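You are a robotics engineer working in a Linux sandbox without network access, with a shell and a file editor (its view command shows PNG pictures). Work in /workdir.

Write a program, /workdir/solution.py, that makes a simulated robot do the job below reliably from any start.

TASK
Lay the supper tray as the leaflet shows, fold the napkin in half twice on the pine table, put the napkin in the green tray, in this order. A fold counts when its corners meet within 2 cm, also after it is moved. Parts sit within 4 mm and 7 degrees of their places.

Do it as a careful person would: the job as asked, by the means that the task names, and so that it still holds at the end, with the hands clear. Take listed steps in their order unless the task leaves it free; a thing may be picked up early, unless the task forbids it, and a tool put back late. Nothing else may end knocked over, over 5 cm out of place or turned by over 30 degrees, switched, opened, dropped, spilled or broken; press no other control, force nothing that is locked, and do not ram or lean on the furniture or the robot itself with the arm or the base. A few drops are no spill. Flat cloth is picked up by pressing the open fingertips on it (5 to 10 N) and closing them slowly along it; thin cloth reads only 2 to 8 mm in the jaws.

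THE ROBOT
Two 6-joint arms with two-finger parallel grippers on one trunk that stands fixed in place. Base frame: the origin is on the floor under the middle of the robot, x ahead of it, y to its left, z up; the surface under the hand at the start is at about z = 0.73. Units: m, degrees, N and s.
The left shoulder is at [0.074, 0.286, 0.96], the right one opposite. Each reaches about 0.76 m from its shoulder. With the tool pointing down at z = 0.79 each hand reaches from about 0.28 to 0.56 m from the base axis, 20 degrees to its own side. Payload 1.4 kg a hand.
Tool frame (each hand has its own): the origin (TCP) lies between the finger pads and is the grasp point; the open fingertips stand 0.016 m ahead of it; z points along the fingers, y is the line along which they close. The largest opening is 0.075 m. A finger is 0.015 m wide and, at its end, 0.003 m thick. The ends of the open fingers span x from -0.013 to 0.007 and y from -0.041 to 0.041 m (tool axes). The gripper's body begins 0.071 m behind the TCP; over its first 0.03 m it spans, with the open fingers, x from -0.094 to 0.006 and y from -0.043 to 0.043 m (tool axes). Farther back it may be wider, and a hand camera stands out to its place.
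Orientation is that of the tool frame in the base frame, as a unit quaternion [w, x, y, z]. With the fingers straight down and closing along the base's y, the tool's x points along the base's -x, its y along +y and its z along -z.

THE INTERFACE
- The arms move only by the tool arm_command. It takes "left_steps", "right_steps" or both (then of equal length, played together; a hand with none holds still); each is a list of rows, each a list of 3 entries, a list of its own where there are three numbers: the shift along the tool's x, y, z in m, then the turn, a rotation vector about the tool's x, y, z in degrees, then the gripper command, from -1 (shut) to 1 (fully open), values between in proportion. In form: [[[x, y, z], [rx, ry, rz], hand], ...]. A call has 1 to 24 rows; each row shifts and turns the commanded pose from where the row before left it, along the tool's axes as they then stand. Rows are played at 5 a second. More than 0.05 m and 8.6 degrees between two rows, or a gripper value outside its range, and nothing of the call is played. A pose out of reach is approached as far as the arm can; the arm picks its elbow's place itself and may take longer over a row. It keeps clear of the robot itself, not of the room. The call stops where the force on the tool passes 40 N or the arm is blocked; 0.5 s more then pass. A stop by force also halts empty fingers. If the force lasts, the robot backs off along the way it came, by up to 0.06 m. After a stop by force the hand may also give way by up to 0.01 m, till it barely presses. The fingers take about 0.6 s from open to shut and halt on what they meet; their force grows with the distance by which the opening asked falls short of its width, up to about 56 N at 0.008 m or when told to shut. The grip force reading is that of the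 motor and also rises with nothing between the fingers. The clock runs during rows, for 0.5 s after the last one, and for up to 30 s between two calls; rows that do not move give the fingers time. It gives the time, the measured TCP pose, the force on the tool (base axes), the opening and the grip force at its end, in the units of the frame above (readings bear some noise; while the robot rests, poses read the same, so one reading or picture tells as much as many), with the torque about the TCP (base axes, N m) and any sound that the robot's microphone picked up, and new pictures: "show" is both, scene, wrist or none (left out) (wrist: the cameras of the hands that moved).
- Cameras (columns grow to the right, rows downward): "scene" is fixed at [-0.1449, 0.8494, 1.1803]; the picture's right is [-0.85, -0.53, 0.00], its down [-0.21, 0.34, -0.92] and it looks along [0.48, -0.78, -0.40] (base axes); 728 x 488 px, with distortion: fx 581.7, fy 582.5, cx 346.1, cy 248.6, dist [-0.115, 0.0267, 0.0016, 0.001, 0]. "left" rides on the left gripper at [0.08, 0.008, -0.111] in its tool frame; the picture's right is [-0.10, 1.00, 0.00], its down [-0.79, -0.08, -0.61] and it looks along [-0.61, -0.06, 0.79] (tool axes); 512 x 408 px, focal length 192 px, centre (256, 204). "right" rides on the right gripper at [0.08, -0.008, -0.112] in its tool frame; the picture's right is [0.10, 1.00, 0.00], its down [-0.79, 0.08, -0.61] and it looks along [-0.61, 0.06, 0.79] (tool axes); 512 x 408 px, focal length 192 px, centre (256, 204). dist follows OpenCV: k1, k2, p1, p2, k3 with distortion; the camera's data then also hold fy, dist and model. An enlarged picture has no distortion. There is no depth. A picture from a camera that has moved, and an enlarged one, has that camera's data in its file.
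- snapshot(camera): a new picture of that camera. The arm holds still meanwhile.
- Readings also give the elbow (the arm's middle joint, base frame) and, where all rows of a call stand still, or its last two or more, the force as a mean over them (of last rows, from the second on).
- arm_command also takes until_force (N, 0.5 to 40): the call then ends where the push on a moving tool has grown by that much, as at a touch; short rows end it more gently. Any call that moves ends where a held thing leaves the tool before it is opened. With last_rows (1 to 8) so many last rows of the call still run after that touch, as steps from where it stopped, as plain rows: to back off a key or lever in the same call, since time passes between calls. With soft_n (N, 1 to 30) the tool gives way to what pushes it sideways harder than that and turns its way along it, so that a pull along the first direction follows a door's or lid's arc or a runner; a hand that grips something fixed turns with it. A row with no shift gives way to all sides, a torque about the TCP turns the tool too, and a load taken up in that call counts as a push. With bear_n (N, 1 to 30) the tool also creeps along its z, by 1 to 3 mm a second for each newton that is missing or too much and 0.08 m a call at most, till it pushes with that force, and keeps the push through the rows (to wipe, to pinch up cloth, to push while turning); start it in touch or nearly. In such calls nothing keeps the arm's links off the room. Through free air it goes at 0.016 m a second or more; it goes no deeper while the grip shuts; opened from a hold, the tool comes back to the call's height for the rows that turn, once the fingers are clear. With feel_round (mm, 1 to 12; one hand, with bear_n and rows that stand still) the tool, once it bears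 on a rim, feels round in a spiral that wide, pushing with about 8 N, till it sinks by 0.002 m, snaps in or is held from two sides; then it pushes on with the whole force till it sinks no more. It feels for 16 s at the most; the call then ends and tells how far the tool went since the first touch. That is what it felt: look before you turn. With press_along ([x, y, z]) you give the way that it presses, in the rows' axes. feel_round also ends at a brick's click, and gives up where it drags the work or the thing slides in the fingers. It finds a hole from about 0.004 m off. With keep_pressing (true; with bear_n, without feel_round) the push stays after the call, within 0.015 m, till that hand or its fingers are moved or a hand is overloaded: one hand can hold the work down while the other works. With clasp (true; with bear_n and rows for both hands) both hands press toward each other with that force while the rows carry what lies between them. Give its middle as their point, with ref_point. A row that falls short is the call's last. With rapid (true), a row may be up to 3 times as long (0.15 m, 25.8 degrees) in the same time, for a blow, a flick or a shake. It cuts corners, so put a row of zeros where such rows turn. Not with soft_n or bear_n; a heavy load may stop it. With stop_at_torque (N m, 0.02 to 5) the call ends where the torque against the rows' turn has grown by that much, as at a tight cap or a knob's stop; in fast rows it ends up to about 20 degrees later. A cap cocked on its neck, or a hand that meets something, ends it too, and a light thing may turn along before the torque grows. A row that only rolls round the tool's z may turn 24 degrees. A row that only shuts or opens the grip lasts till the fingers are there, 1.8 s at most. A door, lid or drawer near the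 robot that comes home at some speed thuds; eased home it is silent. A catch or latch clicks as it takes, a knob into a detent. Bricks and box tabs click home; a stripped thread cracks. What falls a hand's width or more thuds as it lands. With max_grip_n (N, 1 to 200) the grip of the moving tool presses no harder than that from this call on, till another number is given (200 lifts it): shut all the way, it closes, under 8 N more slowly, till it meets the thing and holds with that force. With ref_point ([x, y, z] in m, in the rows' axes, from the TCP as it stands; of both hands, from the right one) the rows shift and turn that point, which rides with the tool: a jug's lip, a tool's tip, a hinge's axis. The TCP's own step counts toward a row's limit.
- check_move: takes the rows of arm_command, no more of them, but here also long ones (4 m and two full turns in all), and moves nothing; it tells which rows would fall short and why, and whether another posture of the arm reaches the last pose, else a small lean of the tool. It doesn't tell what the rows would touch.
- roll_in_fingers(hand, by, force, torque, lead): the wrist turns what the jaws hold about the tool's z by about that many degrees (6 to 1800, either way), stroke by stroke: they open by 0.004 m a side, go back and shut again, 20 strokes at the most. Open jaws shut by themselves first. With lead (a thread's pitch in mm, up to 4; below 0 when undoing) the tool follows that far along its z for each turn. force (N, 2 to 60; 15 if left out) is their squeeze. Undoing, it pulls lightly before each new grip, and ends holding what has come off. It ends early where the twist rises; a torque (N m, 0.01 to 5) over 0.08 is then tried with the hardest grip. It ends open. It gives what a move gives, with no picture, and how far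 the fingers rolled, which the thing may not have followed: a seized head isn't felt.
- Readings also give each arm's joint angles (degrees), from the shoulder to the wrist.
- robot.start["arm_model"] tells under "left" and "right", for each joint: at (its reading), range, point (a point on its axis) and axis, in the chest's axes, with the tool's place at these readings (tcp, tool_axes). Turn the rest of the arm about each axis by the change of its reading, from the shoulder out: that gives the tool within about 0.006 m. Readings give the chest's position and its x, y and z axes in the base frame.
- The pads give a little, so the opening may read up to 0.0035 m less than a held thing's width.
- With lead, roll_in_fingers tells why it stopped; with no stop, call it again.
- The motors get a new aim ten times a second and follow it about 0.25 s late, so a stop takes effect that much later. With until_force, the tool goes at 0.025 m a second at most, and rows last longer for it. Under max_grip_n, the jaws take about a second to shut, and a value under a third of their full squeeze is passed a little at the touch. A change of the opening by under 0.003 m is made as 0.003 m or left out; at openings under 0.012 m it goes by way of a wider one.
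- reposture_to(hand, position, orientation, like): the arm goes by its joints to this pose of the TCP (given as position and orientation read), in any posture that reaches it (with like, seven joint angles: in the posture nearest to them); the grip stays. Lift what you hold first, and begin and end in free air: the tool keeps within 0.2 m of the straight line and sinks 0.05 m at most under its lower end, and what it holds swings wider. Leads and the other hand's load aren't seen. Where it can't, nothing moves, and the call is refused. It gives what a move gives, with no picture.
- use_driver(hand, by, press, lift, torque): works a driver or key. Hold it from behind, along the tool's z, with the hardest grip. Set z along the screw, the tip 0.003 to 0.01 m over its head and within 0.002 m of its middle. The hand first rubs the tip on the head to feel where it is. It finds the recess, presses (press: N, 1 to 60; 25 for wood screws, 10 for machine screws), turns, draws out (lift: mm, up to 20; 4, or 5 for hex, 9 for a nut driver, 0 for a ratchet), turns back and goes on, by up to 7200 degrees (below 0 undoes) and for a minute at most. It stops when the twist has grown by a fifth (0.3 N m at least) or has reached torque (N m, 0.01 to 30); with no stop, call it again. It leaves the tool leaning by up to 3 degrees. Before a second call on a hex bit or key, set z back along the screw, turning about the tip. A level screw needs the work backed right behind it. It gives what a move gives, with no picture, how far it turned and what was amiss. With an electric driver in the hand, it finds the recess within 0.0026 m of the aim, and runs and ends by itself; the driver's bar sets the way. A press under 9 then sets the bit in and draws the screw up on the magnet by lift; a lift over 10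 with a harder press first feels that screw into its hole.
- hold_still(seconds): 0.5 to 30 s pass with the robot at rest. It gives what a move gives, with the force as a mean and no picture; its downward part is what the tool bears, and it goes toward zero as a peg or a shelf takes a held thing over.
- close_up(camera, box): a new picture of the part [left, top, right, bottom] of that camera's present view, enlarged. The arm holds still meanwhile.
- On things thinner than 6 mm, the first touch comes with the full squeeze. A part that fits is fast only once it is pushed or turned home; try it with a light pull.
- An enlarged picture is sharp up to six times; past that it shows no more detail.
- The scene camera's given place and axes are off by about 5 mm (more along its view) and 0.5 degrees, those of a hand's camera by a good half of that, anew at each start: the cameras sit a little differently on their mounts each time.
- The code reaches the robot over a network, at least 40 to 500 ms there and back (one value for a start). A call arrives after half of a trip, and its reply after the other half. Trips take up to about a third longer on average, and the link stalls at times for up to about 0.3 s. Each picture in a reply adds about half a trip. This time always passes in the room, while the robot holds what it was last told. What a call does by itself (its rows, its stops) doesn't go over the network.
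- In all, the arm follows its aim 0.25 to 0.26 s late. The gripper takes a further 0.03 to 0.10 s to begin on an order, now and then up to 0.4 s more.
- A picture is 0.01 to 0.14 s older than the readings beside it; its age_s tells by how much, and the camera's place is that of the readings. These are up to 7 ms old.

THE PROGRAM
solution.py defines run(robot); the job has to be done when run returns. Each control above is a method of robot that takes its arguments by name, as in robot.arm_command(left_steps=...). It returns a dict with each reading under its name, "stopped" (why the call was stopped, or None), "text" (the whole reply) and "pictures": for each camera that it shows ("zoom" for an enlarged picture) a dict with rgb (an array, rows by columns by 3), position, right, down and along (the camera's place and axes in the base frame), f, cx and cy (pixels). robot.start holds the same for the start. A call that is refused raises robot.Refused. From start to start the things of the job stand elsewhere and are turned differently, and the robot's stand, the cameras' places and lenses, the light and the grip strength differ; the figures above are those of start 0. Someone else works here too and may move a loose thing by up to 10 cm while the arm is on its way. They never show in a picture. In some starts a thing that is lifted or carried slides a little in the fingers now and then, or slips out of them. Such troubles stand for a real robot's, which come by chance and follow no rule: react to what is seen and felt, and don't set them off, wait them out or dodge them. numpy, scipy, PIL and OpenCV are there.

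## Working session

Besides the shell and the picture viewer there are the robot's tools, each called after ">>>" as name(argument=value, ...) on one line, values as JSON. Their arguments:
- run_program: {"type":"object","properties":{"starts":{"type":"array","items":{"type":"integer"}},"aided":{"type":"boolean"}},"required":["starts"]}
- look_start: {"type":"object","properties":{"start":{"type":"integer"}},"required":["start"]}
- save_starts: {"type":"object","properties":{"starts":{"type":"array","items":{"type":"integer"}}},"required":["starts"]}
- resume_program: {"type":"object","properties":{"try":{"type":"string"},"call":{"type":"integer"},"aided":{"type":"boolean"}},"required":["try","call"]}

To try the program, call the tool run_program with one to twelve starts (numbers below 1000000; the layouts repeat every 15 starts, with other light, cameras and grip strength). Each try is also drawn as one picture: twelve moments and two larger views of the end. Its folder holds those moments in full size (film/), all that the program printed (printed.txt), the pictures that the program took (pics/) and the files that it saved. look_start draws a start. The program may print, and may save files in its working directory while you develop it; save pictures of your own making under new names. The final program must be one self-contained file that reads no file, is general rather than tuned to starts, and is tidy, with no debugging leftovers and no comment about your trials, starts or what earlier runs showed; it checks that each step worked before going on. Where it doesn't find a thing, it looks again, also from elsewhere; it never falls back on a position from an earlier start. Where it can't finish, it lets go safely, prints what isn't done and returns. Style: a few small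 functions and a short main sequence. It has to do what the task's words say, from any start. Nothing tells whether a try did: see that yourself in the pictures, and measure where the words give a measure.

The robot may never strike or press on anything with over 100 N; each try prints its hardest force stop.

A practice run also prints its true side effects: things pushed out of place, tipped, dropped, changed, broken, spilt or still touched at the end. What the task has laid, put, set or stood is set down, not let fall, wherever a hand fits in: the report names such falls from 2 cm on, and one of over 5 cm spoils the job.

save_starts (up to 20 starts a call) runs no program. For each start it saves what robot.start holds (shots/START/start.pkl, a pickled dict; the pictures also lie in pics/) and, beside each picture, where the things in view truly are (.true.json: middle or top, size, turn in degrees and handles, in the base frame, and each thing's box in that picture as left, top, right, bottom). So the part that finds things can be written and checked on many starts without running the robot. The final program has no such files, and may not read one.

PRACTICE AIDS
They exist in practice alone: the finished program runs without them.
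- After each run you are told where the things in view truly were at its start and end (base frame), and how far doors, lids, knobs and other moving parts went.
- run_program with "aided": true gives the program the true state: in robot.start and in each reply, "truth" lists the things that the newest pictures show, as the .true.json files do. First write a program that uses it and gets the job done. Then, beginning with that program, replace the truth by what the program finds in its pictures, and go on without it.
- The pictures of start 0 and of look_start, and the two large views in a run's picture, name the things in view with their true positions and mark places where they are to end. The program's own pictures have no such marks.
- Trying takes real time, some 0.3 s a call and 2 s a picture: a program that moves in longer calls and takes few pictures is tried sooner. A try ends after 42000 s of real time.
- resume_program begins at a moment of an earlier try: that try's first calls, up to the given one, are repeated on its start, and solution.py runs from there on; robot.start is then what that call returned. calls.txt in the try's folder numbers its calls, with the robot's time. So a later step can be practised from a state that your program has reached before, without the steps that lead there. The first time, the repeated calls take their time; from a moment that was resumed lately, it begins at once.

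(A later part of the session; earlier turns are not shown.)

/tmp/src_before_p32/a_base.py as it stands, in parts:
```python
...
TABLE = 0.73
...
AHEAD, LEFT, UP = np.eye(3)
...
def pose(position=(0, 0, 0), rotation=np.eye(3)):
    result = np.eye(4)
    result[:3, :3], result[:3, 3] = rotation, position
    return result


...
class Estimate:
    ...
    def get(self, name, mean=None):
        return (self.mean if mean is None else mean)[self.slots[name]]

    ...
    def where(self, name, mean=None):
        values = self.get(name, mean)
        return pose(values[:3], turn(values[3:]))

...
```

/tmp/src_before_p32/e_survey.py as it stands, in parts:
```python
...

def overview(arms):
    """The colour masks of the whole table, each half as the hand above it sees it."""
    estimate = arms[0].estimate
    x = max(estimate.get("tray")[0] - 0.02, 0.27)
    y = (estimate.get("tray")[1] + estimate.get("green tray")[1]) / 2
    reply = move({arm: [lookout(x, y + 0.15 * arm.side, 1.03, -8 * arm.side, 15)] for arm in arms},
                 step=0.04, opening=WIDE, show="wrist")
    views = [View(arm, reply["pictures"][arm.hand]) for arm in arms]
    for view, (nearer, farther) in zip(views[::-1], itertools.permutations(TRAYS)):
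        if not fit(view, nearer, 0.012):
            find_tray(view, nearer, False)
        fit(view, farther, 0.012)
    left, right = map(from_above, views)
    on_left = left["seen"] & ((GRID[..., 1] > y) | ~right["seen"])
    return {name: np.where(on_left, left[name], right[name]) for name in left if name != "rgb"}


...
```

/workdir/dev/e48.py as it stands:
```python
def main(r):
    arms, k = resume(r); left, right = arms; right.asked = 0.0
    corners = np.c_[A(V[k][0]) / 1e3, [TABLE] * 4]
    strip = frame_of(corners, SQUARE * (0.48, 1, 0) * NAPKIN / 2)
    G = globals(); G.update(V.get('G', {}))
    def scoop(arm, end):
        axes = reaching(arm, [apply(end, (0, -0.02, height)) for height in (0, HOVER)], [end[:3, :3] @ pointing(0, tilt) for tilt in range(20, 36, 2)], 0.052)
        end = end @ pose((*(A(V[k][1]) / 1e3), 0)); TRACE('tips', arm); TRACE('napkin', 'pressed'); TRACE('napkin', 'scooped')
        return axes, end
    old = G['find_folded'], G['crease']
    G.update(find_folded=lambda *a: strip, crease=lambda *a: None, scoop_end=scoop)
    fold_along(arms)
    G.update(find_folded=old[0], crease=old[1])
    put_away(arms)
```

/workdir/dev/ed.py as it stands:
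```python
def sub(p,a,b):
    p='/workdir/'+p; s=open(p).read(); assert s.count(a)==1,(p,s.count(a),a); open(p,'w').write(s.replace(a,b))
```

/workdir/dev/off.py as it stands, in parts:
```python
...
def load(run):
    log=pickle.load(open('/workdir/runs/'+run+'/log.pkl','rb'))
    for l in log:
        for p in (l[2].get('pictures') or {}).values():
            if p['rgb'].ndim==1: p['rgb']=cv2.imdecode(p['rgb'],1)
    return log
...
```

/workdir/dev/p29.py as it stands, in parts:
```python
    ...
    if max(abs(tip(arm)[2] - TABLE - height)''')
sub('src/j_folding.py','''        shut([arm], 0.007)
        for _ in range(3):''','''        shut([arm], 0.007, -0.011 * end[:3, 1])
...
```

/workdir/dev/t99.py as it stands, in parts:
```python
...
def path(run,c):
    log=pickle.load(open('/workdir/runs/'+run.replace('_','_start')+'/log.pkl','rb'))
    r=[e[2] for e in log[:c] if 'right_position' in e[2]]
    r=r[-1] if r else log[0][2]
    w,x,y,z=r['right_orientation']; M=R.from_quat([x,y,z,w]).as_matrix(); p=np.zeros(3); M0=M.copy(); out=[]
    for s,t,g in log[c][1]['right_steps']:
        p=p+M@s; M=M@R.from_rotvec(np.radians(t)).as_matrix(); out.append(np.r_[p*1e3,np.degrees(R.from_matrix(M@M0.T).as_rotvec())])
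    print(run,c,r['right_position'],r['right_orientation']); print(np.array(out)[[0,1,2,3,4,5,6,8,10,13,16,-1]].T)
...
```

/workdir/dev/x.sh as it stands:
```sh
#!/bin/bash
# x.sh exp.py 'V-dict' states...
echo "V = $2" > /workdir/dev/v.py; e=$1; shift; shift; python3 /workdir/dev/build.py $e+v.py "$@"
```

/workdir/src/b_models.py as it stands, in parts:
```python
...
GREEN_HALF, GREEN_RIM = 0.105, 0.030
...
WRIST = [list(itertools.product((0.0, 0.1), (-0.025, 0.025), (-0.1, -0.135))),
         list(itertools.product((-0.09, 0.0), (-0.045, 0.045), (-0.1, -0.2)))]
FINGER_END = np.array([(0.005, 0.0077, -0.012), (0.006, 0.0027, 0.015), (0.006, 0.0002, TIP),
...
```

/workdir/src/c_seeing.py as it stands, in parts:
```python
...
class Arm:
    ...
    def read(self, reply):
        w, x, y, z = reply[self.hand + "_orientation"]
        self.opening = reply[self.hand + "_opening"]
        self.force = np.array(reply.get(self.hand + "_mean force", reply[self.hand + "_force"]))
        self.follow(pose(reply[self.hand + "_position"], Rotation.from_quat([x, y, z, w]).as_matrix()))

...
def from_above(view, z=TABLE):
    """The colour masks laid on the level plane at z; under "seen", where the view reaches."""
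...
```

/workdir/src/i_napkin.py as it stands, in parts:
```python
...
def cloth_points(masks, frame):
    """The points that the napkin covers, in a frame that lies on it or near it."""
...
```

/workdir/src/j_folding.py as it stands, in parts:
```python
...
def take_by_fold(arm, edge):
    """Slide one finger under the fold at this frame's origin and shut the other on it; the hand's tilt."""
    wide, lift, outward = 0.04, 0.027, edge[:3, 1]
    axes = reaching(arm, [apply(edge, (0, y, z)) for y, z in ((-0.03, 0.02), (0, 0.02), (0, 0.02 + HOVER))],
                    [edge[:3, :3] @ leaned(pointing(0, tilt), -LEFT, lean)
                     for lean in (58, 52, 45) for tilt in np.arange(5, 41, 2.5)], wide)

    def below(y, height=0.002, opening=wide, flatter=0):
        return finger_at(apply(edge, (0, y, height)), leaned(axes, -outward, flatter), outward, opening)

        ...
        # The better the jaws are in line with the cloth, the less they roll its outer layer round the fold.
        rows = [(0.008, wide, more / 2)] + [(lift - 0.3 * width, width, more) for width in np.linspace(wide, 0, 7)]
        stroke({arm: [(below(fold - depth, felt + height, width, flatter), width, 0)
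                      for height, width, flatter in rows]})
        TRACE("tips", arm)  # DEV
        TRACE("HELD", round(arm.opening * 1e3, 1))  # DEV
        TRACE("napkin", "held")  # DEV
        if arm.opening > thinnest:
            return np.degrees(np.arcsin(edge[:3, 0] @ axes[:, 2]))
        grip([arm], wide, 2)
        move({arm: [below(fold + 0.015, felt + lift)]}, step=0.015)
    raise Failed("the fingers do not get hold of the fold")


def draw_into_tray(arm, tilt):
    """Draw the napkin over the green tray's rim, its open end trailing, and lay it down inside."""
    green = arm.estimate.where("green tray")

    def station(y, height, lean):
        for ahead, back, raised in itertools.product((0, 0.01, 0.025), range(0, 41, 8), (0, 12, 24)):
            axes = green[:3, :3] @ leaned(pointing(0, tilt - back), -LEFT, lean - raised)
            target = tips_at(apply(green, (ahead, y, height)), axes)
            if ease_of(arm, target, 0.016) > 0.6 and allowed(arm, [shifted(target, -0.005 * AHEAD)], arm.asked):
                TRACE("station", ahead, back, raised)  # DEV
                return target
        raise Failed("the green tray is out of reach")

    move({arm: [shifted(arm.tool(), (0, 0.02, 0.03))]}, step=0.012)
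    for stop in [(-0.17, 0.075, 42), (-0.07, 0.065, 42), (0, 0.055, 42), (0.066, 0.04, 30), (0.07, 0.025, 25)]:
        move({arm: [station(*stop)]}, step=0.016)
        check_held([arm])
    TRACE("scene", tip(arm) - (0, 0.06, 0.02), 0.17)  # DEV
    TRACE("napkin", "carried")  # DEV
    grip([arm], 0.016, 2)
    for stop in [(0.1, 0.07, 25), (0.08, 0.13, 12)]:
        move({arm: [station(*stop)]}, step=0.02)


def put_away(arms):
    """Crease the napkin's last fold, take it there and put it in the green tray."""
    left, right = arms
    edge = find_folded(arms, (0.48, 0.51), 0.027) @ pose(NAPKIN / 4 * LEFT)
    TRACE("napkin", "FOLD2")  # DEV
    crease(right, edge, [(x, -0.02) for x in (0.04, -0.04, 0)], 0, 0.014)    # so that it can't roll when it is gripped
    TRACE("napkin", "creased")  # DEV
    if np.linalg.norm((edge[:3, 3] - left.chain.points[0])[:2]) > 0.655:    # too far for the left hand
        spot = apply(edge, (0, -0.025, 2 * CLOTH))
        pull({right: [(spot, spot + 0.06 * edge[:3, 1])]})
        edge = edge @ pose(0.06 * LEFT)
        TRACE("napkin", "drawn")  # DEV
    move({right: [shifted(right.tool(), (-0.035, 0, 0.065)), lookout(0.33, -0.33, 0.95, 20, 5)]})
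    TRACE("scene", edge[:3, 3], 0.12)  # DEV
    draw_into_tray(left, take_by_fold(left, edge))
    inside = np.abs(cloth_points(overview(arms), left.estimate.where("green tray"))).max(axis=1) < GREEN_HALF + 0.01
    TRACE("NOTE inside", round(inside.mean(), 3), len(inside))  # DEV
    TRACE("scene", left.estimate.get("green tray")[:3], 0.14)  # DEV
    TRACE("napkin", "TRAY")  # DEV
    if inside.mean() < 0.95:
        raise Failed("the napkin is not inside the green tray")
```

```bash
cd /workdir; sed -n 30,48p src/e_survey.py; sed -n 82,107p src/e_survey.py; cat runs/124_start686/printed.txt; grep -h "^wall\|wall " runs/133_start*/out.txt | head -20; grep -H "plan.*tea cup" runs/1[0-3]*_start*/out.txt | awk -F'[/:]' '{split($2,a,"start"); print a[2]%15, $0}' | sort -n | cut -c1-140 | awk '$1==11 || $1==0 || $1==1' | head -50
```

```text
    mean, _ = estimate.solve(lambda m: (view.pixels(estimate.get(name, m)[:3], view.camera(m)) - middle) / 4,
                             [view.arm.hand, name], estimate.mean, 99)
    if (known and fit(view, name, 0.014, mean=mean)) or fit(view, name, 0.025, mean=mean):
        return True
    estimate.mean, estimate.cov, estimate.slots = before
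    return False


def find_wall(view):
    """Where the table ends to the right of the tray, counted from the tray's middle."""
    estimate, masks = view.arm.estimate, from_above(view)
    x, y = estimate.get("tray")[:2]
    rows, ys = np.abs(GRID[:, 0, 0] - x - 0.15) < 0.2, GRID[0, :, 1]
    bare = masks["wood"][rows].sum(axis=0) <= 0.25 * masks["seen"][rows].sum(axis=0)
    wall = ys[bare & (ys < y - TRAY_HALF[1] - 0.02)].max()
    TRACE("wall", wall - y)  # DEV
    return wall - y




def survey(arms):
    """Look at the trays from several sides, which finds them and tells the arms' errors."""
    reply, known, walls, views = arms[0].robot.start, set(), [], {arm: [] for arm in arms}
    for poses in [None] + LOOKOUTS:
        if poses:
            reply = move({arm: [lookout(*p)] for arm, p in zip(arms, poses)}, show="wrist")
        for arm, nearest in zip(arms[::-1], TRAYS):
            view = View(arm, reply["pictures"][arm.hand])
            views[arm].append(view)
            for name in dict.fromkeys([nearest, "tray"]):
                if (name == nearest or name in known) and find_tray(view, name, name in known):
                    known.add(name)
            if nearest == "tray" and "tray" in known:
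                walls.append(find_wall(view))
    for arm in arms:
        view = View(arm, reply["pictures"][arm.hand])
        view.rgb = np.mean([v.rgb for v in views[arm]], axis=0)
        fit_fingers(view)
    if len(known) < len(TRAYS):
        raise Failed("the trays were not found")
    arm.estimate.reset("wall", arm.estimate.get("tray")[1] + np.median(walls), [0.01])
    find_obstacles(arm.estimate, overview(arms))


Trying the tea cup again: the tea cup is no longer there
Trying the tea cup again: a move was stopped: stopped in row 3 (right hand): the arm was blocked; the commanded pose is now the measured one
   wall -0.20782731677142774
   wall -0.19780802270977477
   wall -0.1904224139043718
   wall -0.1982593233137197
   wall -0.15862120647515854
wall 619.590390920639 cpu 29.875746593
   wall -0.19665072750701384
   wall -0.197380074532222
   wall -0.18923767045035172
   wall -0.1965098313716495
   wall -0.1583779778899127
wall 691.5757880210876 cpu 34.352071831
   wall -0.19764157213144257
   wall -0.1973004705250488
   wall -0.18873782385474708
   wall -0.19797229264330624
   wall -0.15801227310427018
wall 610.5643119812012 cpu 27.87118125
   wall -0.20415071535364737
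   wall -0.19694487947031097
0 runs/100_start405/out.txt:   plan tea cup 1.78 tilt 0 spins 45 45
0 runs/105_start435/out.txt:   plan tea cup 1.73 tilt 10 spins -30 -30
1 runs/100_start406/out.txt:   plan tea cup 1.62 tilt 0 spins 30 30
1 runs/105_start436/out.txt:   plan tea cup 1.65 tilt 0 spins 30 30
1 runs/123_start406/out.txt:   plan tea cup 1.67 tilt 10 spins -90 -90
11 runs/100_start401/out.txt:   plan tea cup 1.55 tilt 0 spins 45 45
11 runs/100_start401/out.txt:   plan tea cup 1.66 tilt 0 spins -90 -90
11 runs/125_start686/out.txt:   plan tea cup 1.54 tilt 0 spins 45 45
11 runs/125_start686/out.txt:   plan tea cup 1.73 tilt 10 spins -30 -30
```

```bash
cd /workdir/dev; python3 - <<'E'
import json,glob,numpy as np,re,collections
# every picture of the right hand over the tray: how far toward the wall does the tool's -x side reach
A=np.array([[0.10,1,0],[-0.79,0.08,-0.61],[-0.61,0.06,0.79]])
rows=[]
for d in sorted(glob.glob('/workdir/runs/1[0-3]*_start*')):
    s=int(d.split('start')[1]); pr=open(d+'/printed.txt',errors='ignore').read() if glob.glob(d+'/printed.txt') else ''
    ty={0:-.285,1:-.285,2:-.335,3:-.285,4:-.335,5:-.285,6:-.335,7:-.285,11:-.285,12:-.385,13:-.285,14:-.385}.get(s%15)
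    if ty is None: continue
    worst=None
    for f in sorted(glob.glob(d+'/pics/*_right.json')):
        j=json.load(open(f)); R=np.c_[j['right'],j['down'],j['along']]@np.linalg.inv(A.T)
        p=np.array(j['position'])-R@[0.08,-0.008,-0.112]
        pts=np.array([(x,y,z) for x in (-0.09,0) for y in(-0.045,0.045) for z in(-0.1,-0.2)])@R.T+p
        m=pts[:,1].min()-ty
        if worst is None or m<worst[0]: worst=(m,f[-14:-11],np.round(p,3),np.round(R[:,0],2),np.round(R[:,2],2))
    if worst: rows.append((worst[0],d.split('/')[-1],s%15,worst[1:], 'BLOCK' if 'blocked' in pr or 'stopped' in pr else ''))
for r in sorted(rows,key=lambda r:r[0])[:40]: print(round(r[0]*1e3),*r[1:3],*r[3],r[4])
E
```

```text
-188 125_start686 11 065 [ 0.511 -0.418  0.75 ] [-0.99  0.07 -0.14] [ 0.14  0.02 -0.99] 
-186 100_start401 11 118 [ 0.322 -0.374  0.799] [0.05 1.   0.03] [ 0.    0.03 -1.  ] 
-185 134_start731 11 103 [ 0.318 -0.372  0.814] [0.05 1.   0.03] [-0.04  0.03 -1.  ] BLOCK
-185 103_start416 11 057 [ 0.513 -0.416  0.81 ] [-0.98  0.06 -0.15] [ 0.15  0.02 -0.99] 
-185 124_start686 11 115 [ 0.316 -0.373  0.821] [0.07 0.99 0.02] [-0.02  0.02 -1.  ] BLOCK
-185 103_start411 6 115 [ 0.361 -0.438  0.793] [-0.82  0.56 -0.08] [ 0.05 -0.05 -1.  ] 
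-184 107_start476 11 059 [ 0.511 -0.415  0.809] [-0.98  0.06 -0.16] [ 0.16  0.02 -0.99] 
-184 100_start396 6 121 [ 0.361 -0.436  0.776] [-0.83  0.55 -0.07] [ 0.05 -0.04 -1.  ] 
-181 103_start410 5 176 [ 0.423 -0.383  0.803] [ 0.07  0.99 -0.1 ] [-0.1  -0.1  -0.99] 
-181 132_start701 11 058 [ 0.514 -0.413  0.807] [-0.98  0.05 -0.15] [ 0.16  0.02 -0.99] 
-180 132_start710 5 091 [ 0.409 -0.303  0.777] [-0.38 -0.49 -0.78] [ 0.39  0.68 -0.62] 
-179 134_start741 6 083 [ 0.353 -0.362  0.76 ] [-0.35 -0.55 -0.75] [ 0.41  0.63 -0.66] 
-178 105_start435 0 066 [ 0.619 -0.396  0.751] [-0.85 -0.22 -0.47] [ 0.46  0.12 -0.88] 
-178 104_start425 5 144 [ 0.419 -0.384  0.798] [ 0.09  0.98 -0.14] [ 0.01 -0.14 -0.99] 
-178 100_start405 0 068 [ 0.619 -0.396  0.751] [-0.85 -0.23 -0.47] [ 0.46  0.12 -0.88] 
-176 115_start411 6 095 [ 0.354 -0.362  0.806] [-0.36 -0.56 -0.75] [ 0.41  0.63 -0.66] 
-176 132_start705 0 057 [ 0.619 -0.396  0.808] [-0.85 -0.23 -0.48] [ 0.47  0.11 -0.88] 
-176 134_start735 0 058 [ 0.619 -0.396  0.809] [-0.84 -0.23 -0.48] [ 0.47  0.11 -0.88] 
-176 124_start681 6 084 [ 0.355 -0.36   0.806] [-0.35 -0.55 -0.75] [ 0.41  0.64 -0.66] 
-176 104_start426 6 080 [ 0.355 -0.363  0.77 ] [-0.36 -0.57 -0.73] [ 0.4   0.62 -0.68] 
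-176 122_start664 4 153 [ 0.414 -0.442  0.787] [ 0.05  0.98 -0.2 ] [ 0.1  -0.2  -0.98] 
-176 106_start411 6 093 [ 0.355 -0.361  0.807] [-0.35 -0.56 -0.75] [ 0.41  0.63 -0.66] 
-176 128_start696 6 089 [ 0.354 -0.361  0.808] [-0.34 -0.57 -0.75] [ 0.41  0.63 -0.66] 
-176 124_start680 5 142 [ 0.417 -0.383  0.794] [ 0.09  0.98 -0.15] [ 0.01 -0.15 -0.99] 
-176 107_start486 6 086 [ 0.355 -0.361  0.805] [-0.35 -0.56 -0.74] [ 0.4   0.63 -0.67] 
-175 124_start675 0 056 [ 0.62  -0.394  0.81 ] [-0.84 -0.22 -0.48] [ 0.47  0.11 -0.88] 
-174 127_start422 2 065 [ 0.48  -0.415  0.754] [ 0.22  0.97 -0.03] [-0.01 -0.03 -1.  ] 
-173 105_start422 2 065 [ 0.479 -0.414  0.752] [ 0.22  0.97 -0.03] [-0.   -0.03 -1.  ] 
-173 128_start690 0 060 [ 0.619 -0.393  0.808] [-0.84 -0.24 -0.48] [ 0.47  0.11 -0.88] 
-173 122_start662 2 068 [ 0.478 -0.414  0.75 ] [ 0.22  0.97 -0.03] [-0.01 -0.03 -1.  ] 
-173 127_start647 2 066 [ 0.479 -0.413  0.752] [ 0.22  0.97 -0.03] [-0.   -0.03 -1.  ] 
-173 126_start677 2 066 [ 0.479 -0.413  0.752] [ 0.22  0.97 -0.03] [-0.   -0.03 -1.  ] 
-173 123_start662 2 067 [ 0.478 -0.414  0.751] [ 0.22  0.97 -0.04] [-0.02 -0.03 -1.  ] 
-173 107_start480 0 073 [ 0.621 -0.394  0.81 ] [-0.84 -0.23 -0.48] [ 0.47  0.1  -0.88] 
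-173 127_start677 2 066 [ 0.477 -0.413  0.752] [ 0.22  0.97 -0.03] [-0.   -0.03 -1.  ] 
-172 123_start422 2 065 [ 0.477 -0.413  0.752] [ 0.22  0.97 -0.03] [-0.01 -0.03 -1.  ] 
-172 133_start707 2 066 [ 0.479 -0.413  0.749] [ 0.21  0.97 -0.03] [-0.   -0.03 -1.  ] 
-172 126_start422 2 065 [ 0.479 -0.413  0.752] [ 0.22  0.97 -0.03] [-0.01 -0.03 -1.  ] 
-172 104_start420 0 059 [ 0.622 -0.393  0.809] [-0.84 -0.23 -0.48] [ 0.47  0.1  -0.88] 
-172 126_start347 2 065 [ 0.478 -0.412  0.751] [ 0.22  0.97 -0.03] [-0.01 -0.03 -1.  ] 
```

```bash
cd /workdir/dev; grep -h "TRAY\|HELD\|inside" ../runs/133_start72*/out.txt | cut -c1-330; grep -n "napkin" harness*.py dev*.py 2>/dev/null | head; ls *.py | grep -v "^t[0-9]\|^e[0-9]\|^p[0-9]\|final_" | tr '\n' ' '; cat build.py
```

```text
   HELD [1.7, 1.7] [10.5, 13.6]
   HELD [2.0] [4.0]
   HELD [2.7] [6.9]
   HELD 1.7
   HELD 2.4
   NOTE inside 0.998 6773
  napkin TRAY [[0.507, 0.228, 0.736], [0.512, 0.234, 0.736], [0.514, 0.253, 0.737], [0.494, 0.231, 0.736]] 0.762 0.27
build.py cal1.py cal2.py cal3.py cal4.py cal5.py carry.py cl.py cl2.py cl3.py col.py cs.py dev1.py ed.py flat.py head.py j107.py k1.py k2.py k3.py keys.py lastp.py lay.py lib0.py mont.py moved.py nap.py near.py off.py rect.py reg.py res.py s121.py scoop.py seq.py seq2.py show.py show2.py t.py tips.py top.py tr.py v.py v45.py v47.py v48.py worst.py """build.py final | build.py a.py+b.py+.. [RUN:CALL ...] -> solution.py ; RUN:CALL embeds the state after that call (resume(r) restores it)"""
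import sys,glob,pickle,zlib,base64,numpy as np
src=''.join(open(f).read() for f in sorted(glob.glob('/workdir/src/*.py')))
a=sys.argv[1:]
if a==['final']: out=''.join(l for l in src.splitlines(True) if not l.rstrip().endswith('# DEV')).rstrip()+'\n'
else:
    out=src+open('/workdir/dev/head.py').read(); B={}
    for x in a[1:]:
        run,call=x.split(':'); log=pickle.load(open('/workdir/runs/%s/log.pkl'%run.replace('_','_start'),'rb')); call=int(call)
        s={k:v for k,v in log[0][2].items() if k not in('truth','text')}
        s['pictures']={c:{**p,'rgb':np.zeros_like(p['rgb'])} for c,p in s['pictures'].items()}
        T={}
        for e in log[:call+1]:
            for t in e[2].get('truth') or []: T[t['name']]=t
        r=[e[2] for e in log[:call+1] if 'left_position' in e[2]][-1]
        B[int(run.split('_')[1])]=(list(r['left_position'])+list(r['right_position']),base64.b64encode(zlib.compress(pickle.dumps((s,log[call+1][3],T)))).decode())
    out+='\nBLOBS=%r\n'%B
    if a: out+=''.join(open('/workdir/dev/'+f).read() for f in a[0].split('+'))
compile(out,'solution.py','exec'); open('/workdir/solution.py','w').write(out); print(len(out.splitlines()),'lines')
```

```bash
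cd /workdir/dev; cat head.py | head -150; cat v48.py; python3 - <<'E'
import glob,re,pickle,numpy as np,os
for d in sorted(glob.glob('/workdir/runs/1[0-3]*_start*'))+sorted(glob.glob('/workdir/runs/09[89]*_start*')):
    if not os.path.exists(d+'/out.txt'): continue
    t=open(d+'/out.txt',errors='ignore').read()
    m=re.findall(r'NOTE inside (\S+)',t)
    if not m: continue
    try: log=pickle.load(open(d+'/log.pkl','rb'))
    except Exception as e: continue
    T={}
    for e in log:
        for x in (e[2].get('truth') or []) if isinstance(e[2],dict) else []: T[x['name']]=x
    try:
        n=np.array(T['napkin']['middle']); g=T['green tray']; a=np.radians(g['turn']+90); R=np.array([[np.cos(a),np.sin(a)],[-np.sin(a),np.cos(a)]])
        print(d.split('/')[-1],'L%d'%(int(d.split('start')[1])%15),np.round(R@(n-g['middle'])[:2]*1e3),m,re.findall(r'HELD ([\d.]+)\n',t))
    except Exception as e: print(d,repr(e),list(T.get('green tray',{}).keys())); break
E
```

```text
# ================================================================ dev harness
import sys, pickle, time, traceback, base64, zlib
np.set_printoptions(linewidth=200, suppress=True, precision=4)
A = np.array
class Rec:
    def __init__(s, robot):
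        s.r = robot; s.start = robot.start; s.Refused = robot.Refused; s.log = [('start', {}, robot.start, None)]; s.last = dict(robot.start); s.arms = []; s.T = {}; s.note(robot.start); s.extra = {}; s.t0 = time.time()
    def note(s, r):
        st = [t for t in r.get('truth') or [] if t['name'] == 'long chopstick']
        if st: s.T['sticks'] = st
        for t in r.get('truth') or []: s.T[t['name']] = t
    def state(s):
        if not s.arms: return None
        e = s.arms[0].estimate
        return pickle.dumps((e.__dict__, [{k: v for k, v in a.__dict__.items() if k not in ('robot', 'estimate', 'chain')} for a in s.arms], s.extra))
    def __getattr__(s, n):
        def f(**k):
            st = s.state()
            if time.time() - s.t0 > 2700: raise RuntimeError('wall time')
            try: r = getattr(s.r, n)(**k)
            except s.Refused: print('REFUSED', n, k); s.log.append((n, k, {'pictures': {}}, st)); raise
            s.last.update(r); s.note(r)
            q = dict(r); q['pictures'] = {c: {**p, 'rgb': cv2.imencode('.jpg', p['rgb'], [cv2.IMWRITE_JPEG_QUALITY, 94, cv2.IMWRITE_JPEG_SAMPLING_FACTOR, cv2.IMWRITE_JPEG_SAMPLING_FACTOR_444])[1].ravel()} for c, p in (r.get('pictures') or {}).items()}
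            s.log.append((n, k, q, st))
            o = {a: b for a, b in k.items() if not a.endswith('_steps') and b != 'none'}
            if 't' in r and n != 'snapshot':
                print('#%d t=%.1f' % (len(s.log) - 1, r['t']), o or '', r.get('stopped') or '', *['%s%d %s F%s o=%.1f g=%.0f' % (h[0], len(k[h + '_steps']), np.round(r[h + '_position'], 3), r[h + '_force'], r[h + '_opening'] * 1e3, r[h + '_grip_force']) for h in HANDS if h + '_steps' in k])
            elif n == 'check_move': 'fall short' in r['text'] and print('#%d' % (len(s.log) - 1), r['text'][:110])
            else: print('#%d' % (len(s.log) - 1), n, o)
            return r
        return f
REC = [None]
def TRACE(kind, *a):
    if kind == 'fit':
        view, name, mean, points, pixels, found, matched, res = a
        d = difference(view.arm.tool(), view.arm.tool(mean=mean)); e = view.arm.estimate
        print('   fit', view.arm.hand[0], name, len(found), int(found.sum()), int(matched), round(float(np.median(abs(res))), 2), 'arm', np.round(d[:3] * 1e3, 1), np.round(np.degrees(d[3:]), 1), 'at', np.round(e.get(name, mean)[:3], 4), np.round(np.degrees(e.get(name, mean)[3:]), 1))
    elif kind == 'final':
        for n in PLACES: print('FINAL', end=''); TRACE('error', a[0], n)
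        print()
    elif kind == 'picture0': a[0].robot.snapshot(camera=a[0].hand)
    elif kind == 'why': traceback.print_exc(file=sys.stdout)
    elif kind == 'arms': REC[0].arms = a[0]
    elif kind == 'picture': a[0].robot.snapshot(camera=a[0].hand); TRACE('error', *a)
    elif kind == 'error':
        arm, n = a; e = arm.estimate; T = REC[0].T
        if 'supper tray' not in T: return
        tr = T['supper tray']; W = np.linalg.inv(flat_pose(*tr['centre'][:2], TABLE, tr['yaw'] + 90)); L = np.linalg.inv(e.where('tray')) @ e.where(n)
        h = VESSELS[n].height / 2 if n in VESSELS else 0; c = apply(L, [0, 0, h])
        t = T[n] if n in VESSELS else min(T['sticks'], key=lambda t: np.linalg.norm(apply(W, t['centre']) - c))
        print('   ERR', n, 'est-true', np.round((c - apply(W, t['centre'])) * 1e3, 1), 'true-place', np.round((apply(W, t['centre']) - PLACES[n] - UP * h) * 1e3, 1), 'tilt', round(lean_of(L), 1), t.get('tilt'), 'yaw', round(yaw_of(L[:3, 0]), 1), t.get('yaw'))
    elif kind == 'drift': print('   drift', a[0], *['%s%s' % ((d[:3] * 1e3).round(1), np.degrees(d[3:]).round(1)) for d in (difference(g, m.tool()) for m, g in a[1].items())])
    elif kind == 'tips': a[0].robot.close_up(camera=a[0].hand, box=[126, 70, 386, 278])
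    elif kind == 'napkin':
        t = REC[0].T.get('napkin')
        if t: print('  napkin', a[0], t['own_corners'], t['top_z'], t['lies_open'])
    elif kind == 'corners':
        t = REC[0].T.get('napkin'); print('   corners', (a[0][:, :2] * 1e3).round().astype(int).tolist(), *[(np.array(x) * 1).tolist() for x in a[1:]])
        if t: print('  napkin seen', t['own_corners'], t['top_z'], t['lies_open'])
    elif kind == 'caught':
        T = REC[0].T
        if 'napkin' in T: g = T['green tray']; print('   NOTE caught', np.round(apply(np.linalg.inv(flat_pose(*g['centre'][:2], TABLE, g['yaw'] + 90)), T['napkin']['own_corners'][2]) * 1e3), g['centre'], g['yaw'], g.get('tilt'))
    elif kind == 'scene': scene_zoom(*a)
    elif kind == 'truth':
        for n in a:
            t = REC[0].T.get(n)
            for t in (t if isinstance(t, list) else [t] if t else []): print('   TRUTH', n, {k: v for k, v in t.items() if k not in ('name', 'box', 'size', 'corners')})
    else: print('  ', kind, *a)
def scene_zoom(p, w):
    r = REC[0]; c = r.start['pictures']['scene']; d = A(p) - c['position']
    x, y = d @ c['right'] / (d @ c['along']), d @ c['down'] / (d @ c['along']); s = 1 + c['dist'][0] * (x * x + y * y)
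    u = A([c['f'] * x * s + c['cx'], c['f'] * y * s + c['cy']]); h = w * c['f'] / np.linalg.norm(d); H, W = c['rgb'].shape[:2]
    try: r.close_up(camera='scene', box=[int(max(0, u[0] - h)), int(max(0, u[1] - h * .67)), int(min(W, u[0] + h)), int(min(H, u[1] + h * .67))])
    except r.Refused as e: print(e)
def resume(rec):
    now = rec.start; k = min(BLOBS, key=lambda k: np.linalg.norm(np.r_[now['left_position'], now['right_position']] - BLOBS[k][0]))
    start, state, T = pickle.loads(zlib.decompress(base64.b64decode(BLOBS[k][1]))); rec.start = start; rec.T = {**T, **rec.T}; rec.log[0] = ('start', {}, {**start, 'truth': list(T.values())}, None)
    e, arms_state, rec.extra = pickle.loads(state); est = Estimate(); arms = [Arm(rec, h, est) for h in HANDS]; est.__dict__.update(e)
    for a, d in zip(arms, arms_state): a.__dict__.update(d); a.aim = a.reading; a.load = 0; a.asked = a.opening * (a.opening > .009)
    rec.arms = arms
    return arms, k
_run = globals().get('run')
def run(robot):
    sys.stdout = open('out.txt', 'w', buffering=1)
    rec = REC[0] = Rec(robot); t0 = time.time(); c0 = time.process_time()
    try: (globals().get('main') or _run)(rec)
    except Exception: traceback.print_exc(file=sys.stdout)
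    finally: pickle.dump(rec.log, open('log.pkl', 'wb')); print('wall', time.time() - t0, 'cpu', time.process_time() - c0)
"""v48.py 'dict of globals' RUN_START ...: resume right after the (last) scoop, through put-away"""
import sys,re,subprocess
V={'G':eval(sys.argv[1])};S=[]
for run in sys.argv[2:]:
    t=open('/workdir/runs/%s/out.txt'%run.replace('_','_start')).read(); t=t[:t.rindex('napkin scooped',0,t.index('napkin FOLD2'))]
    i=t.rindex('napkin FOLD1'); c=eval(re.findall(r'corners (\[\[.*?\]\])',t[:i])[-1]); e=[(int(x),int(y)) for x,y in re.findall(r'NOTE end (-?\d+) (-?\d+)\n',t[i:])]
    V[int(run[4:])]=(c,(e[0][0],sum(y for x,y in e)))
    S.append('%s:%s'%(run,re.findall(r'\n#(\d+) t=',t)[-1]))
print(S); subprocess.run(['/workdir/dev/x.sh','e48.py',repr(V),*S])
/workdir/runs/100_start395 KeyError('middle') ['name', 'centre', 'size', 'yaw', 'tilt', 'foot_top_z']
```

```bash
cd /workdir/dev; cat > t171.py <<'E'
import glob,re,pickle,numpy as np,os
R_={}
for d in sorted(glob.glob('/workdir/runs/09[89]*_start*'))+sorted(glob.glob('/workdir/runs/1[0-9]*_start*')):
    if not os.path.exists(d+'/out.txt'): continue
    t=open(d+'/out.txt',errors='ignore').read()
    m=re.findall(r'NOTE inside (\S+)',t)
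    if not m: continue
    try: log=pickle.load(open(d+'/log.pkl','rb'))
    except Exception as e: continue
    T={}
    for e in log:
        for x in (e[2].get('truth') or []) if isinstance(e[2],dict) else []: T[x['name']]=x
    n=np.array(T['napkin']['centre']); g=T['green tray']; a=np.radians(g['yaw']+90); R=np.array([[np.cos(a),np.sin(a)],[-np.sin(a),np.cos(a)]])
    H=re.findall(r'HELD ([\d.]+)\n',t); o=R@(n-g['centre'])[:2]*1e3
    c=(np.array(T['napkin']['own_corners'])[:,:2]-g['centre'][:2])@R.T*1e3
    R_.setdefault(len(H),[]).append([*o,c[:,1].min(),float(m[0]),T['napkin']['top_z']])
    if len(H)>1 or float(m[0])<.985: print(d.split('/')[-1],'L%d'%(int(d.split('start')[1])%15),np.round(o),round(c[:,1].min()),m,H,T['napkin']['top_z'])
for k,v in R_.items(): print(k,len(v),np.round(np.mean(v,0),3),np.round(np.std(v,0),3),np.round(np.min(v,0),3),np.round(np.max(v,0),3))
E
python3 t171.py
```

```text
098_start348 L3 [-1. 13.] -66 ['0.999'] ['1.8', '2.4'] 0.754
098_start355 L10 [-3. 19.] -55 ['0.98'] ['1.7', '2.4'] 0.766
098_start364 L4 [-2. 18.] -59 ['1.0'] ['1.8', '2.6'] 0.761
099_start384 L9 [-4.  9.] -72 ['1.0'] ['1.8', '2.4'] 0.757
099_start389 L14 [-5.  7.] -70 ['1.0'] ['1.8', '2.2'] 0.765
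100_start397 L7 [-8. -2.] -91 ['1.0'] ['0.0', '1.9'] 0.769
100_start398 L8 [-1. 17.] -56 ['0.986'] ['1.8', '2.4'] 0.761
100_start400 L10 [-5. -7.] -83 ['1.0'] ['0.0', '0.0', '0.0', '0.0', '1.5', '1.9'] 0.765
100_start405 L0 [-13.  23.] -57 ['1.0'] ['1.8', '2.5'] 0.763
105_start422 L2 [-5. -1.] -93 ['1.0'] ['1.2', '1.9'] 0.758
105_start433 L13 [-3. -5.] -76 ['1.0'] ['0.0', '0.0', '0.0', '1.8', '1.8'] 0.758
105_start442 L7 [-8. 14.] -71 ['0.998'] ['1.8', '2.2'] 0.762
106_start400 L10 [-4. 18.] -63 ['1.0'] ['1.5', '2.5'] 0.761
106_start411 L6 [-4. 19.] -60 ['0.98'] ['1.6', '2.5'] 0.762
106_start433 L13 [-0. 18.] -57 ['0.994'] ['1.5', '2.5'] 0.763
106_start457 L7 [-3.  5.] -74 ['1.0'] ['1.7', '2.0'] 0.756
115_start427 L7 [-11.  13.] -75 ['1.0'] ['1.8', '2.4'] 0.77
115_start469 L4 [-5. 20.] -59 ['1.0'] ['1.7', '2.7'] 0.761
115_start604 L4 [-12.  -1.] -99 ['1.0'] ['0.0', '0.0', '1.7', '1.7'] 0.761
115_start619 L4 [-10.  15.] -79 ['0.999'] ['0.0', '0.0', '5.0'] 0.766
115_start634 L4 [-0. 15.] -72 ['1.0'] ['1.6', '2.8'] 0.765
122_start650 L5 [-3. 17.] -68 ['0.992'] ['1.8', '2.3'] 0.757
122_start652 L7 [-3. 21.] -60 ['0.992'] ['1.8', '2.5'] 0.761
122_start655 L10 [-5.  1.] -89 ['1.0'] ['0.0', '1.7'] 0.756
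122_start658 L13 [ -3. -16.] -101 ['1.0'] ['0.0', '0.0', '0.0', '0.0', '0.0', '0.0', '0.0', '0.0', '0.0', '0.0', '1.7'] 0.761
125_start677 L2 [-2. 14.] -71 ['0.997'] ['1.6', '2.4'] 0.753
125_start686 L11 [-4. 13.] -67 ['1.0'] ['0.0', '2.3'] 0.754
126_start347 L2 [-2. 17.] -61 ['0.998'] ['1.8', '2.5'] 0.762
129_start686 L11 [-10.  -4.] -88 ['1.0'] ['0.0', '0.0', '1.7'] 0.761
131_start667 L7 [-5. -7.] -83 ['1.0'] ['1.8', '1.8'] 0.756
133_start700 L10 [-6.  3.] -76 ['1.0'] ['1.5', '1.8'] 0.756
133_start715 L10 [-8. 19.] -55 ['0.994'] ['1.8', '2.4'] 0.765
133_start724 L4 [-6. 20.] -59 ['0.998'] ['1.7', '2.4'] 0.762
1 65 [ -3.42    4.282 -74.207   1.      0.758] [3.007e+00 4.218e+00 5.123e+00 1.000e-03 4.000e-03] [ -9.568  -6.299 -86.527   0.997   0.751] [  4.403  15.712 -62.433   1.      0.766]
2 27 [ -4.462  12.699 -68.204   0.997   0.761] [2.9980e+00 7.8590e+00 1.0941e+01 6.0000e-03 4.0000e-03] [-13.265  -6.912 -93.274   0.98    0.753] [ -0.083  22.562 -55.243   1.      0.77 ]
6 1 [ -4.753  -7.17  -83.051   1.      0.765] [0. 0. 0. 0. 0.] [ -4.753  -7.17  -83.051   1.      0.765] [ -4.753  -7.17  -83.051   1.      0.765]
5 1 [ -2.912  -5.052 -75.714   1.      0.758] [0. 0. 0. 0. 0.] [ -2.912  -5.052 -75.714   1.      0.758] [ -2.912  -5.052 -75.714   1.      0.758]
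4 1 [-12.339  -0.871 -98.992   1.      0.761] [0. 0. 0. 0. 0.] [-12.339  -0.871 -98.992   1.      0.761] [-12.339  -0.871 -98.992   1.      0.761]
3 2 [-10.067   5.448 -83.713   1.      0.764] [2.130e-01 9.794e+00 4.615e+00 1.000e-03 3.000e-03] [-10.281  -4.347 -88.327   0.999   0.761] [ -9.854  15.242 -79.098   1.      0.766]
11 1 [  -2.72   -16.05  -100.745    1.       0.761] [0. 0. 0. 0. 0.] [  -2.72   -16.05  -100.745    1.       0.761] [  -2.72   -16.05  -100.745    1.       0.761]
```

```bash
cd /workdir/dev; cat > p38.py <<'E'
from ed import sub
sub('src/b_models.py','''         list(itertools.product((-0.09, 0.0), (-0.045, 0.045), (-0.1, -0.2)))]''','''         [*itertools.product((-0.09, 0.0), (-0.045, 0.045), (-0.1, -0.2)), (-0.108, 0, -0.1)]]''')
sub('src/e_survey.py','''def overview(arms):
    """The colour masks of the whole table, each half as the hand above it sees it."""''','''def overview(arms, z=TABLE):
    """The colour masks of the whole table, laid on the level z, each half as the hand above it sees it."""''')
sub('src/e_survey.py','''    left, right = map(from_above, views)
''','''    left, right = (from_above(view, z) for view in views)
''')
sub('src/j_folding.py','''shut the other on it; the hand's tilt."""''','''shut the other on it; the hand's tilt and depth."""''')
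sub('src/j_folding.py','''            return np.degrees(np.arcsin(edge[:3, 0] @ axes[:, 2]))
''','''            return np.degrees(np.arcsin(edge[:3, 0] @ axes[:, 2])), depth
''')
sub('src/j_folding.py','''def draw_into_tray(arm, tilt):''','''def draw_into_tray(arm, tilt, depth):''')
sub('src/j_folding.py','''    green = arm.estimate.where("green tray")

    def station''','''    green = arm.estimate.where("green tray") @ pose(max(0.018 - depth, -0.01) * LEFT)

    def station''')
sub('src/j_folding.py','''    draw_into_tray(left, take_by_fold(left, edge))
    inside = np.abs(cloth_points(overview(arms), left.estimate.where("green tray"))).max(axis=1) < GREEN_HALF + 0.01
''','''    draw_into_tray(left, *take_by_fold(left, edge))
    masks = overview(arms, TABLE + GREEN_RIM)
    inside = np.abs(cloth_points(masks, left.estimate.where("green tray"))).max(axis=1) < GREEN_HALF + 0.005
''')
E
python3 p38.py; cd ..; python3 dev/build.py; awk 'length>120 && !/# DEV/' src/*.py; grep -n "gripper_pieces\|WRIST" src/*.py
```

```text
2100 lines
src/b_models.py:138:WRIST = [list(itertools.product((0.0, 0.1), (-0.025, 0.025), (-0.1, -0.135))),
src/b_models.py:144:def gripper_pieces(opening):
src/c_seeing.py:142:        for piece in gripper_pieces(self.arm.opening):
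src/f_finding.py:10:    return np.concatenate([np.linspace(a, b, 5) for piece in gripper_pieces(opening) + WRIST
```

>>> run_program(starts=[731,741,686,710,734,739], aided=true)

```text
start 731: the program ran to its end; ended at 445 s after 358 calls; force stops 0; side effects: none; picture: runs/135_start731/film.png
truly, at the start (base frame, m): rice bowl middle [0.57, -0.18, 0.757], turned -69.0 degrees; relish dish middle [0.514, -0.416, 0.743], turned 4.0 degrees; tea cup middle [0.516, -0.33, 0.759], turned -162.0 degrees; long chopstick middle [0.223, 0.01, 0.747], turned 101.0 degrees; long chopstick middle [0.26, 0.017, 0.747], turned 101.0 degrees; napkin middle [0.452, 0.048, 0.73], its own corners [[0.608, -0.129, 0.731], [0.627, 0.193, 0.731], [0.305, 0.218, 0.731], [0.286, -0.104, 0.731]], 100% lying open; pine table top [0.548, -0.01, 0.73], turned 90.0 degrees; basket top [0.296, 0.334, 0.735], turned -92.0 degrees; chopstick stand middle [0.242, 0.013, 0.736], turned -79.0 degrees; supper tray middle [0.283, -0.285, 0.742], turned -90.0 degrees; green tray middle [0.296, 0.334, 0.745], turned -92.0 degrees
truly, at the end (base frame, m): rice bowl middle [0.305, -0.207, 0.762], turned -68.0 degrees; relish dish middle [0.312, -0.302, 0.748], turned -72.0 degrees; tea cup middle [0.312, -0.378, 0.764], turned -160.0 degrees; long chopstick middle [0.221, -0.285, 0.753], turned 90.0 degrees; long chopstick middle [0.231, -0.285, 0.753], turned 90.0 degrees; napkin middle [0.294, 0.332, 0.738], its own corners [[0.374, 0.247, 0.736], [0.371, 0.254, 0.737], [0.356, 0.261, 0.739], [0.373, 0.26, 0.736]], 28% lying open; pine table top [0.548, -0.01, 0.73], turned 90.0 degrees; basket top [0.296, 0.334, 0.735], turned -92.0 degrees; chopstick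 stand middle [0.242, 0.013, 0.736], turned -79.0 degrees; green tray middle [0.296, 0.334, 0.745], turned -92.0 degrees; supper tray middle [0.283, -0.285, 0.742], turned -90.0 degrees

start 741: the program ran to its end; ended at 486 s after 355 calls; force stops 0; side effects: none; picture: runs/135_start741/film.png
truly, at the start (base frame, m): rice bowl middle [0.517, -0.218, 0.757], turned -164.0 degrees; relish dish middle [0.717, -0.376, 0.743], turned 162.0 degrees; tea cup middle [0.495, -0.363, 0.759], turned 15.0 degrees; long chopstick middle [0.286, -0.032, 0.747], turned 96.0 degrees; long chopstick middle [0.324, -0.028, 0.747], turned 96.0 degrees; napkin middle [0.481, -0.026, 0.74], its own corners [[0.608, -0.142, 0.731], [0.602, 0.091, 0.731], [0.378, 0.108, 0.731], [0.386, -0.133, 0.731]], 55% lying open; pine table top [0.598, -0.06, 0.73], turned 90.0 degrees; basket top [0.439, 0.25, 0.735], turned -102.0 degrees; supper tray middle [0.333, -0.335, 0.742], turned -90.0 degrees; chopstick stand middle [0.305, -0.03, 0.736], turned -84.0 degrees; green tray middle [0.439, 0.25, 0.745], turned -102.0 degrees
truly, at the end (base frame, m): rice bowl middle [0.354, -0.256, 0.762], turned -162.0 degrees; relish dish middle [0.364, -0.352, 0.748], turned -153.0 degrees; tea cup middle [0.363, -0.429, 0.764], turned 15.0 degrees; long chopstick middle [0.271, -0.335, 0.753], turned 90.0 degrees; long chopstick middle [0.281, -0.335, 0.753], turned 90.0 degrees; napkin middle [0.432, 0.244, 0.738], its own corners [[0.493, 0.147, 0.736], [0.489, 0.15, 0.738], [0.491, 0.162, 0.739], [0.493, 0.158, 0.736]], 27% lying open; pine table top [0.598, -0.06, 0.73], turned 90.0 degrees; basket top [0.432, 0.254, 0.735], turned -104.0 degrees; chopstick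 stand middle [0.305, -0.03, 0.736], turned -84.0 degrees; supper tray middle [0.333, -0.335, 0.742], turned -90.0 degrees; green tray middle [0.432, 0.254, 0.745], turned -104.0 degrees

start 686: the program ran to its end; ended at 369 s after 306 calls; force stops 0; side effects: none; picture: runs/135_start686/film.png
truly, at the start (base frame, m): rice bowl middle [0.57, -0.18, 0.757], turned -69.0 degrees; relish dish middle [0.514, -0.416, 0.743], turned 4.0 degrees; tea cup middle [0.516, -0.33, 0.759], turned -162.0 degrees; long chopstick middle [0.223, 0.01, 0.747], turned 101.0 degrees; long chopstick middle [0.26, 0.017, 0.747], turned 101.0 degrees; napkin middle [0.452, 0.048, 0.73], its own corners [[0.608, -0.129, 0.731], [0.627, 0.193, 0.731], [0.305, 0.218, 0.731], [0.286, -0.104, 0.731]], 100% lying open; pine table top [0.548, -0.01, 0.73], turned 90.0 degrees; basket top [0.296, 0.334, 0.735], turned -92.0 degrees; chopstick stand middle [0.242, 0.013, 0.736], turned -79.0 degrees; supper tray middle [0.283, -0.285, 0.742], turned -90.0 degrees; green tray middle [0.296, 0.334, 0.745], turned -92.0 degrees
truly, at the end (base frame, m): rice bowl middle [0.306, -0.206, 0.762], turned -69.0 degrees; relish dish middle [0.312, -0.303, 0.748], turned -72.0 degrees; tea cup middle [0.314, -0.378, 0.764], turned -178.0 degrees; long chopstick middle [0.221, -0.285, 0.753], turned 90.0 degrees; long chopstick middle [0.232, -0.284, 0.753], turned 90.0 degrees; napkin middle [0.295, 0.335, 0.739], its own corners [[0.371, 0.253, 0.736], [0.377, 0.259, 0.737], [0.374, 0.267, 0.738], [0.365, 0.26, 0.736]], 27% lying open; pine table top [0.548, -0.01, 0.73], turned 90.0 degrees; basket top [0.296, 0.334, 0.735], turned -92.0 degrees; chopstick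 stand middle [0.242, 0.013, 0.736], turned -79.0 degrees; green tray middle [0.296, 0.334, 0.745], turned -92.0 degrees; supper tray middle [0.283, -0.285, 0.742], turned -90.0 degrees

start 710: the program ran to its end; ended at 496 s after 329 calls; force stops 0; side effects: none; picture: runs/135_start710/film.png
truly, at the start (base frame, m): rice bowl middle [0.551, -0.182, 0.757], turned -3.0 degrees; relish dish middle [0.693, -0.255, 0.743], turned -23.0 degrees; tea cup middle [0.689, -0.398, 0.759], turned 164.0 degrees; long chopstick middle [0.317, 0.026, 0.747], turned 75.0 degrees; long chopstick middle [0.354, 0.016, 0.747], turned 75.0 degrees; napkin middle [0.565, 0.021, 0.73], its own corners [[0.734, -0.143, 0.731], [0.727, 0.179, 0.731], [0.404, 0.177, 0.731], [0.412, -0.144, 0.731]], 100% lying open; pine table top [0.648, -0.01, 0.73], turned 90.0 degrees; basket top [0.406, 0.296, 0.735], turned -75.0 degrees; supper tray middle [0.383, -0.285, 0.742], turned -90.0 degrees; chopstick stand middle [0.335, 0.021, 0.736], turned -105.0 degrees; green tray middle [0.406, 0.296, 0.745], turned -75.0 degrees
truly, at the end (base frame, m): rice bowl middle [0.404, -0.207, 0.762], turned -1.0 degrees; relish dish middle [0.411, -0.303, 0.748], turned -65.0 degrees; tea cup middle [0.413, -0.378, 0.764], turned 133.0 degrees; long chopstick middle [0.331, -0.285, 0.753], turned 90.0 degrees; long chopstick middle [0.321, -0.284, 0.753], turned 90.0 degrees; napkin middle [0.399, 0.298, 0.739], its own corners [[0.492, 0.237, 0.736], [0.499, 0.244, 0.737], [0.498, 0.261, 0.741], [0.488, 0.247, 0.736]], 28% lying open; pine table top [0.648, -0.01, 0.73], turned 90.0 degrees; basket top [0.406, 0.296, 0.735], turned -75.0 degrees; chopstick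 stand middle [0.335, 0.021, 0.736], turned -105.0 degrees; green tray middle [0.406, 0.296, 0.745], turned -75.0 degrees; supper tray middle [0.383, -0.285, 0.742], turned -90.0 degrees

start 734: the program ran to its end; ended at 459 s after 318 calls; force stops 0; side effects: none; picture: runs/135_start734/film.png
truly, at the start (base frame, m): rice bowl middle [0.632, -0.486, 0.757], turned 58.0 degrees; relish dish middle [0.623, -0.267, 0.743], turned 57.0 degrees; tea cup middle [0.487, -0.494, 0.759], turned -146.0 degrees; long chopstick middle [0.266, -0.039, 0.747], turned 115.0 degrees; long chopstick middle [0.301, -0.023, 0.747], turned 115.0 degrees; napkin middle [0.518, -0.054, 0.731], its own corners [[0.684, -0.222, 0.731], [0.684, 0.1, 0.731], [0.365, 0.099, 0.753], [0.362, -0.216, 0.731]], 100% lying open; pine table top [0.598, -0.11, 0.73], turned 90.0 degrees; basket top [0.373, 0.207, 0.735], turned -82.0 degrees; chopstick stand middle [0.284, -0.031, 0.736], turned -65.0 degrees; supper tray middle [0.333, -0.385, 0.742], turned -90.0 degrees; green tray middle [0.373, 0.207, 0.745], turned -82.0 degrees
truly, at the end (base frame, m): rice bowl middle [0.356, -0.306, 0.762], turned 58.0 degrees; relish dish middle [0.362, -0.402, 0.748], turned -18.0 degrees; tea cup middle [0.362, -0.479, 0.764], turned -159.0 degrees; long chopstick middle [0.273, -0.387, 0.753], turned 89.0 degrees; long chopstick middle [0.284, -0.388, 0.753], turned 90.0 degrees; napkin middle [0.37, 0.216, 0.738], its own corners [[0.459, 0.142, 0.736], [0.456, 0.146, 0.737], [0.447, 0.155, 0.74], [0.456, 0.159, 0.736]], 27% lying open; pine table top [0.598, -0.11, 0.73], turned 90.0 degrees; basket top [0.373, 0.207, 0.735], turned -82.0 degrees; chopstick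 stand middle [0.284, -0.031, 0.736], turned -65.0 degrees; supper tray middle [0.333, -0.385, 0.742], turned -90.0 degrees; green tray middle [0.373, 0.207, 0.745], turned -82.0 degrees

start 739: the program ran to its end; ended at 597 s after 404 calls; force stops 0; side effects: none; picture: runs/135_start739/film.png
truly, at the start (base frame, m): rice bowl middle [0.593, -0.245, 0.757], turned -170.0 degrees; relish dish middle [0.555, -0.375, 0.743], turned 107.0 degrees; tea cup middle [0.656, -0.368, 0.759], turned 129.0 degrees; long chopstick middle [0.318, -0.061, 0.747], turned 112.0 degrees; long chopstick middle [0.354, -0.047, 0.747], turned 112.0 degrees; napkin middle [0.572, -0.002, 0.731], its own corners [[0.726, -0.18, 0.731], [0.748, 0.142, 0.731], [0.426, 0.169, 0.735], [0.405, -0.153, 0.731]], 100% lying open; pine table top [0.648, -0.06, 0.73], turned 90.0 degrees; basket top [0.424, 0.273, 0.735], turned -80.0 degrees; supper tray middle [0.383, -0.335, 0.742], turned -90.0 degrees; chopstick stand middle [0.336, -0.054, 0.736], turned -68.0 degrees; green tray middle [0.424, 0.273, 0.745], turned -80.0 degrees
truly, at the end (base frame, m): rice bowl middle [0.404, -0.256, 0.762], turned -168.0 degrees; relish dish middle [0.412, -0.353, 0.748], turned 106.0 degrees; tea cup middle [0.411, -0.429, 0.764], turned 131.0 degrees; long chopstick middle [0.321, -0.335, 0.753], turned 90.0 degrees; long chopstick middle [0.331, -0.337, 0.753], turned 90.0 degrees; napkin middle [0.424, 0.259, 0.738], its own corners [[0.522, 0.199, 0.736], [0.519, 0.2, 0.737], [0.513, 0.217, 0.75], [0.515, 0.21, 0.736]], 27% lying open; pine table top [0.648, -0.06, 0.73], turned 90.0 degrees; basket top [0.429, 0.262, 0.735], turned -77.0 degrees;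 chopstick stand middle [0.336, -0.054, 0.736], turned -68.0 degrees; green tray middle [0.429, 0.262, 0.745], turned -77.0 degrees; supper tray middle [0.383, -0.335, 0.742], turned -90.0 degrees
```

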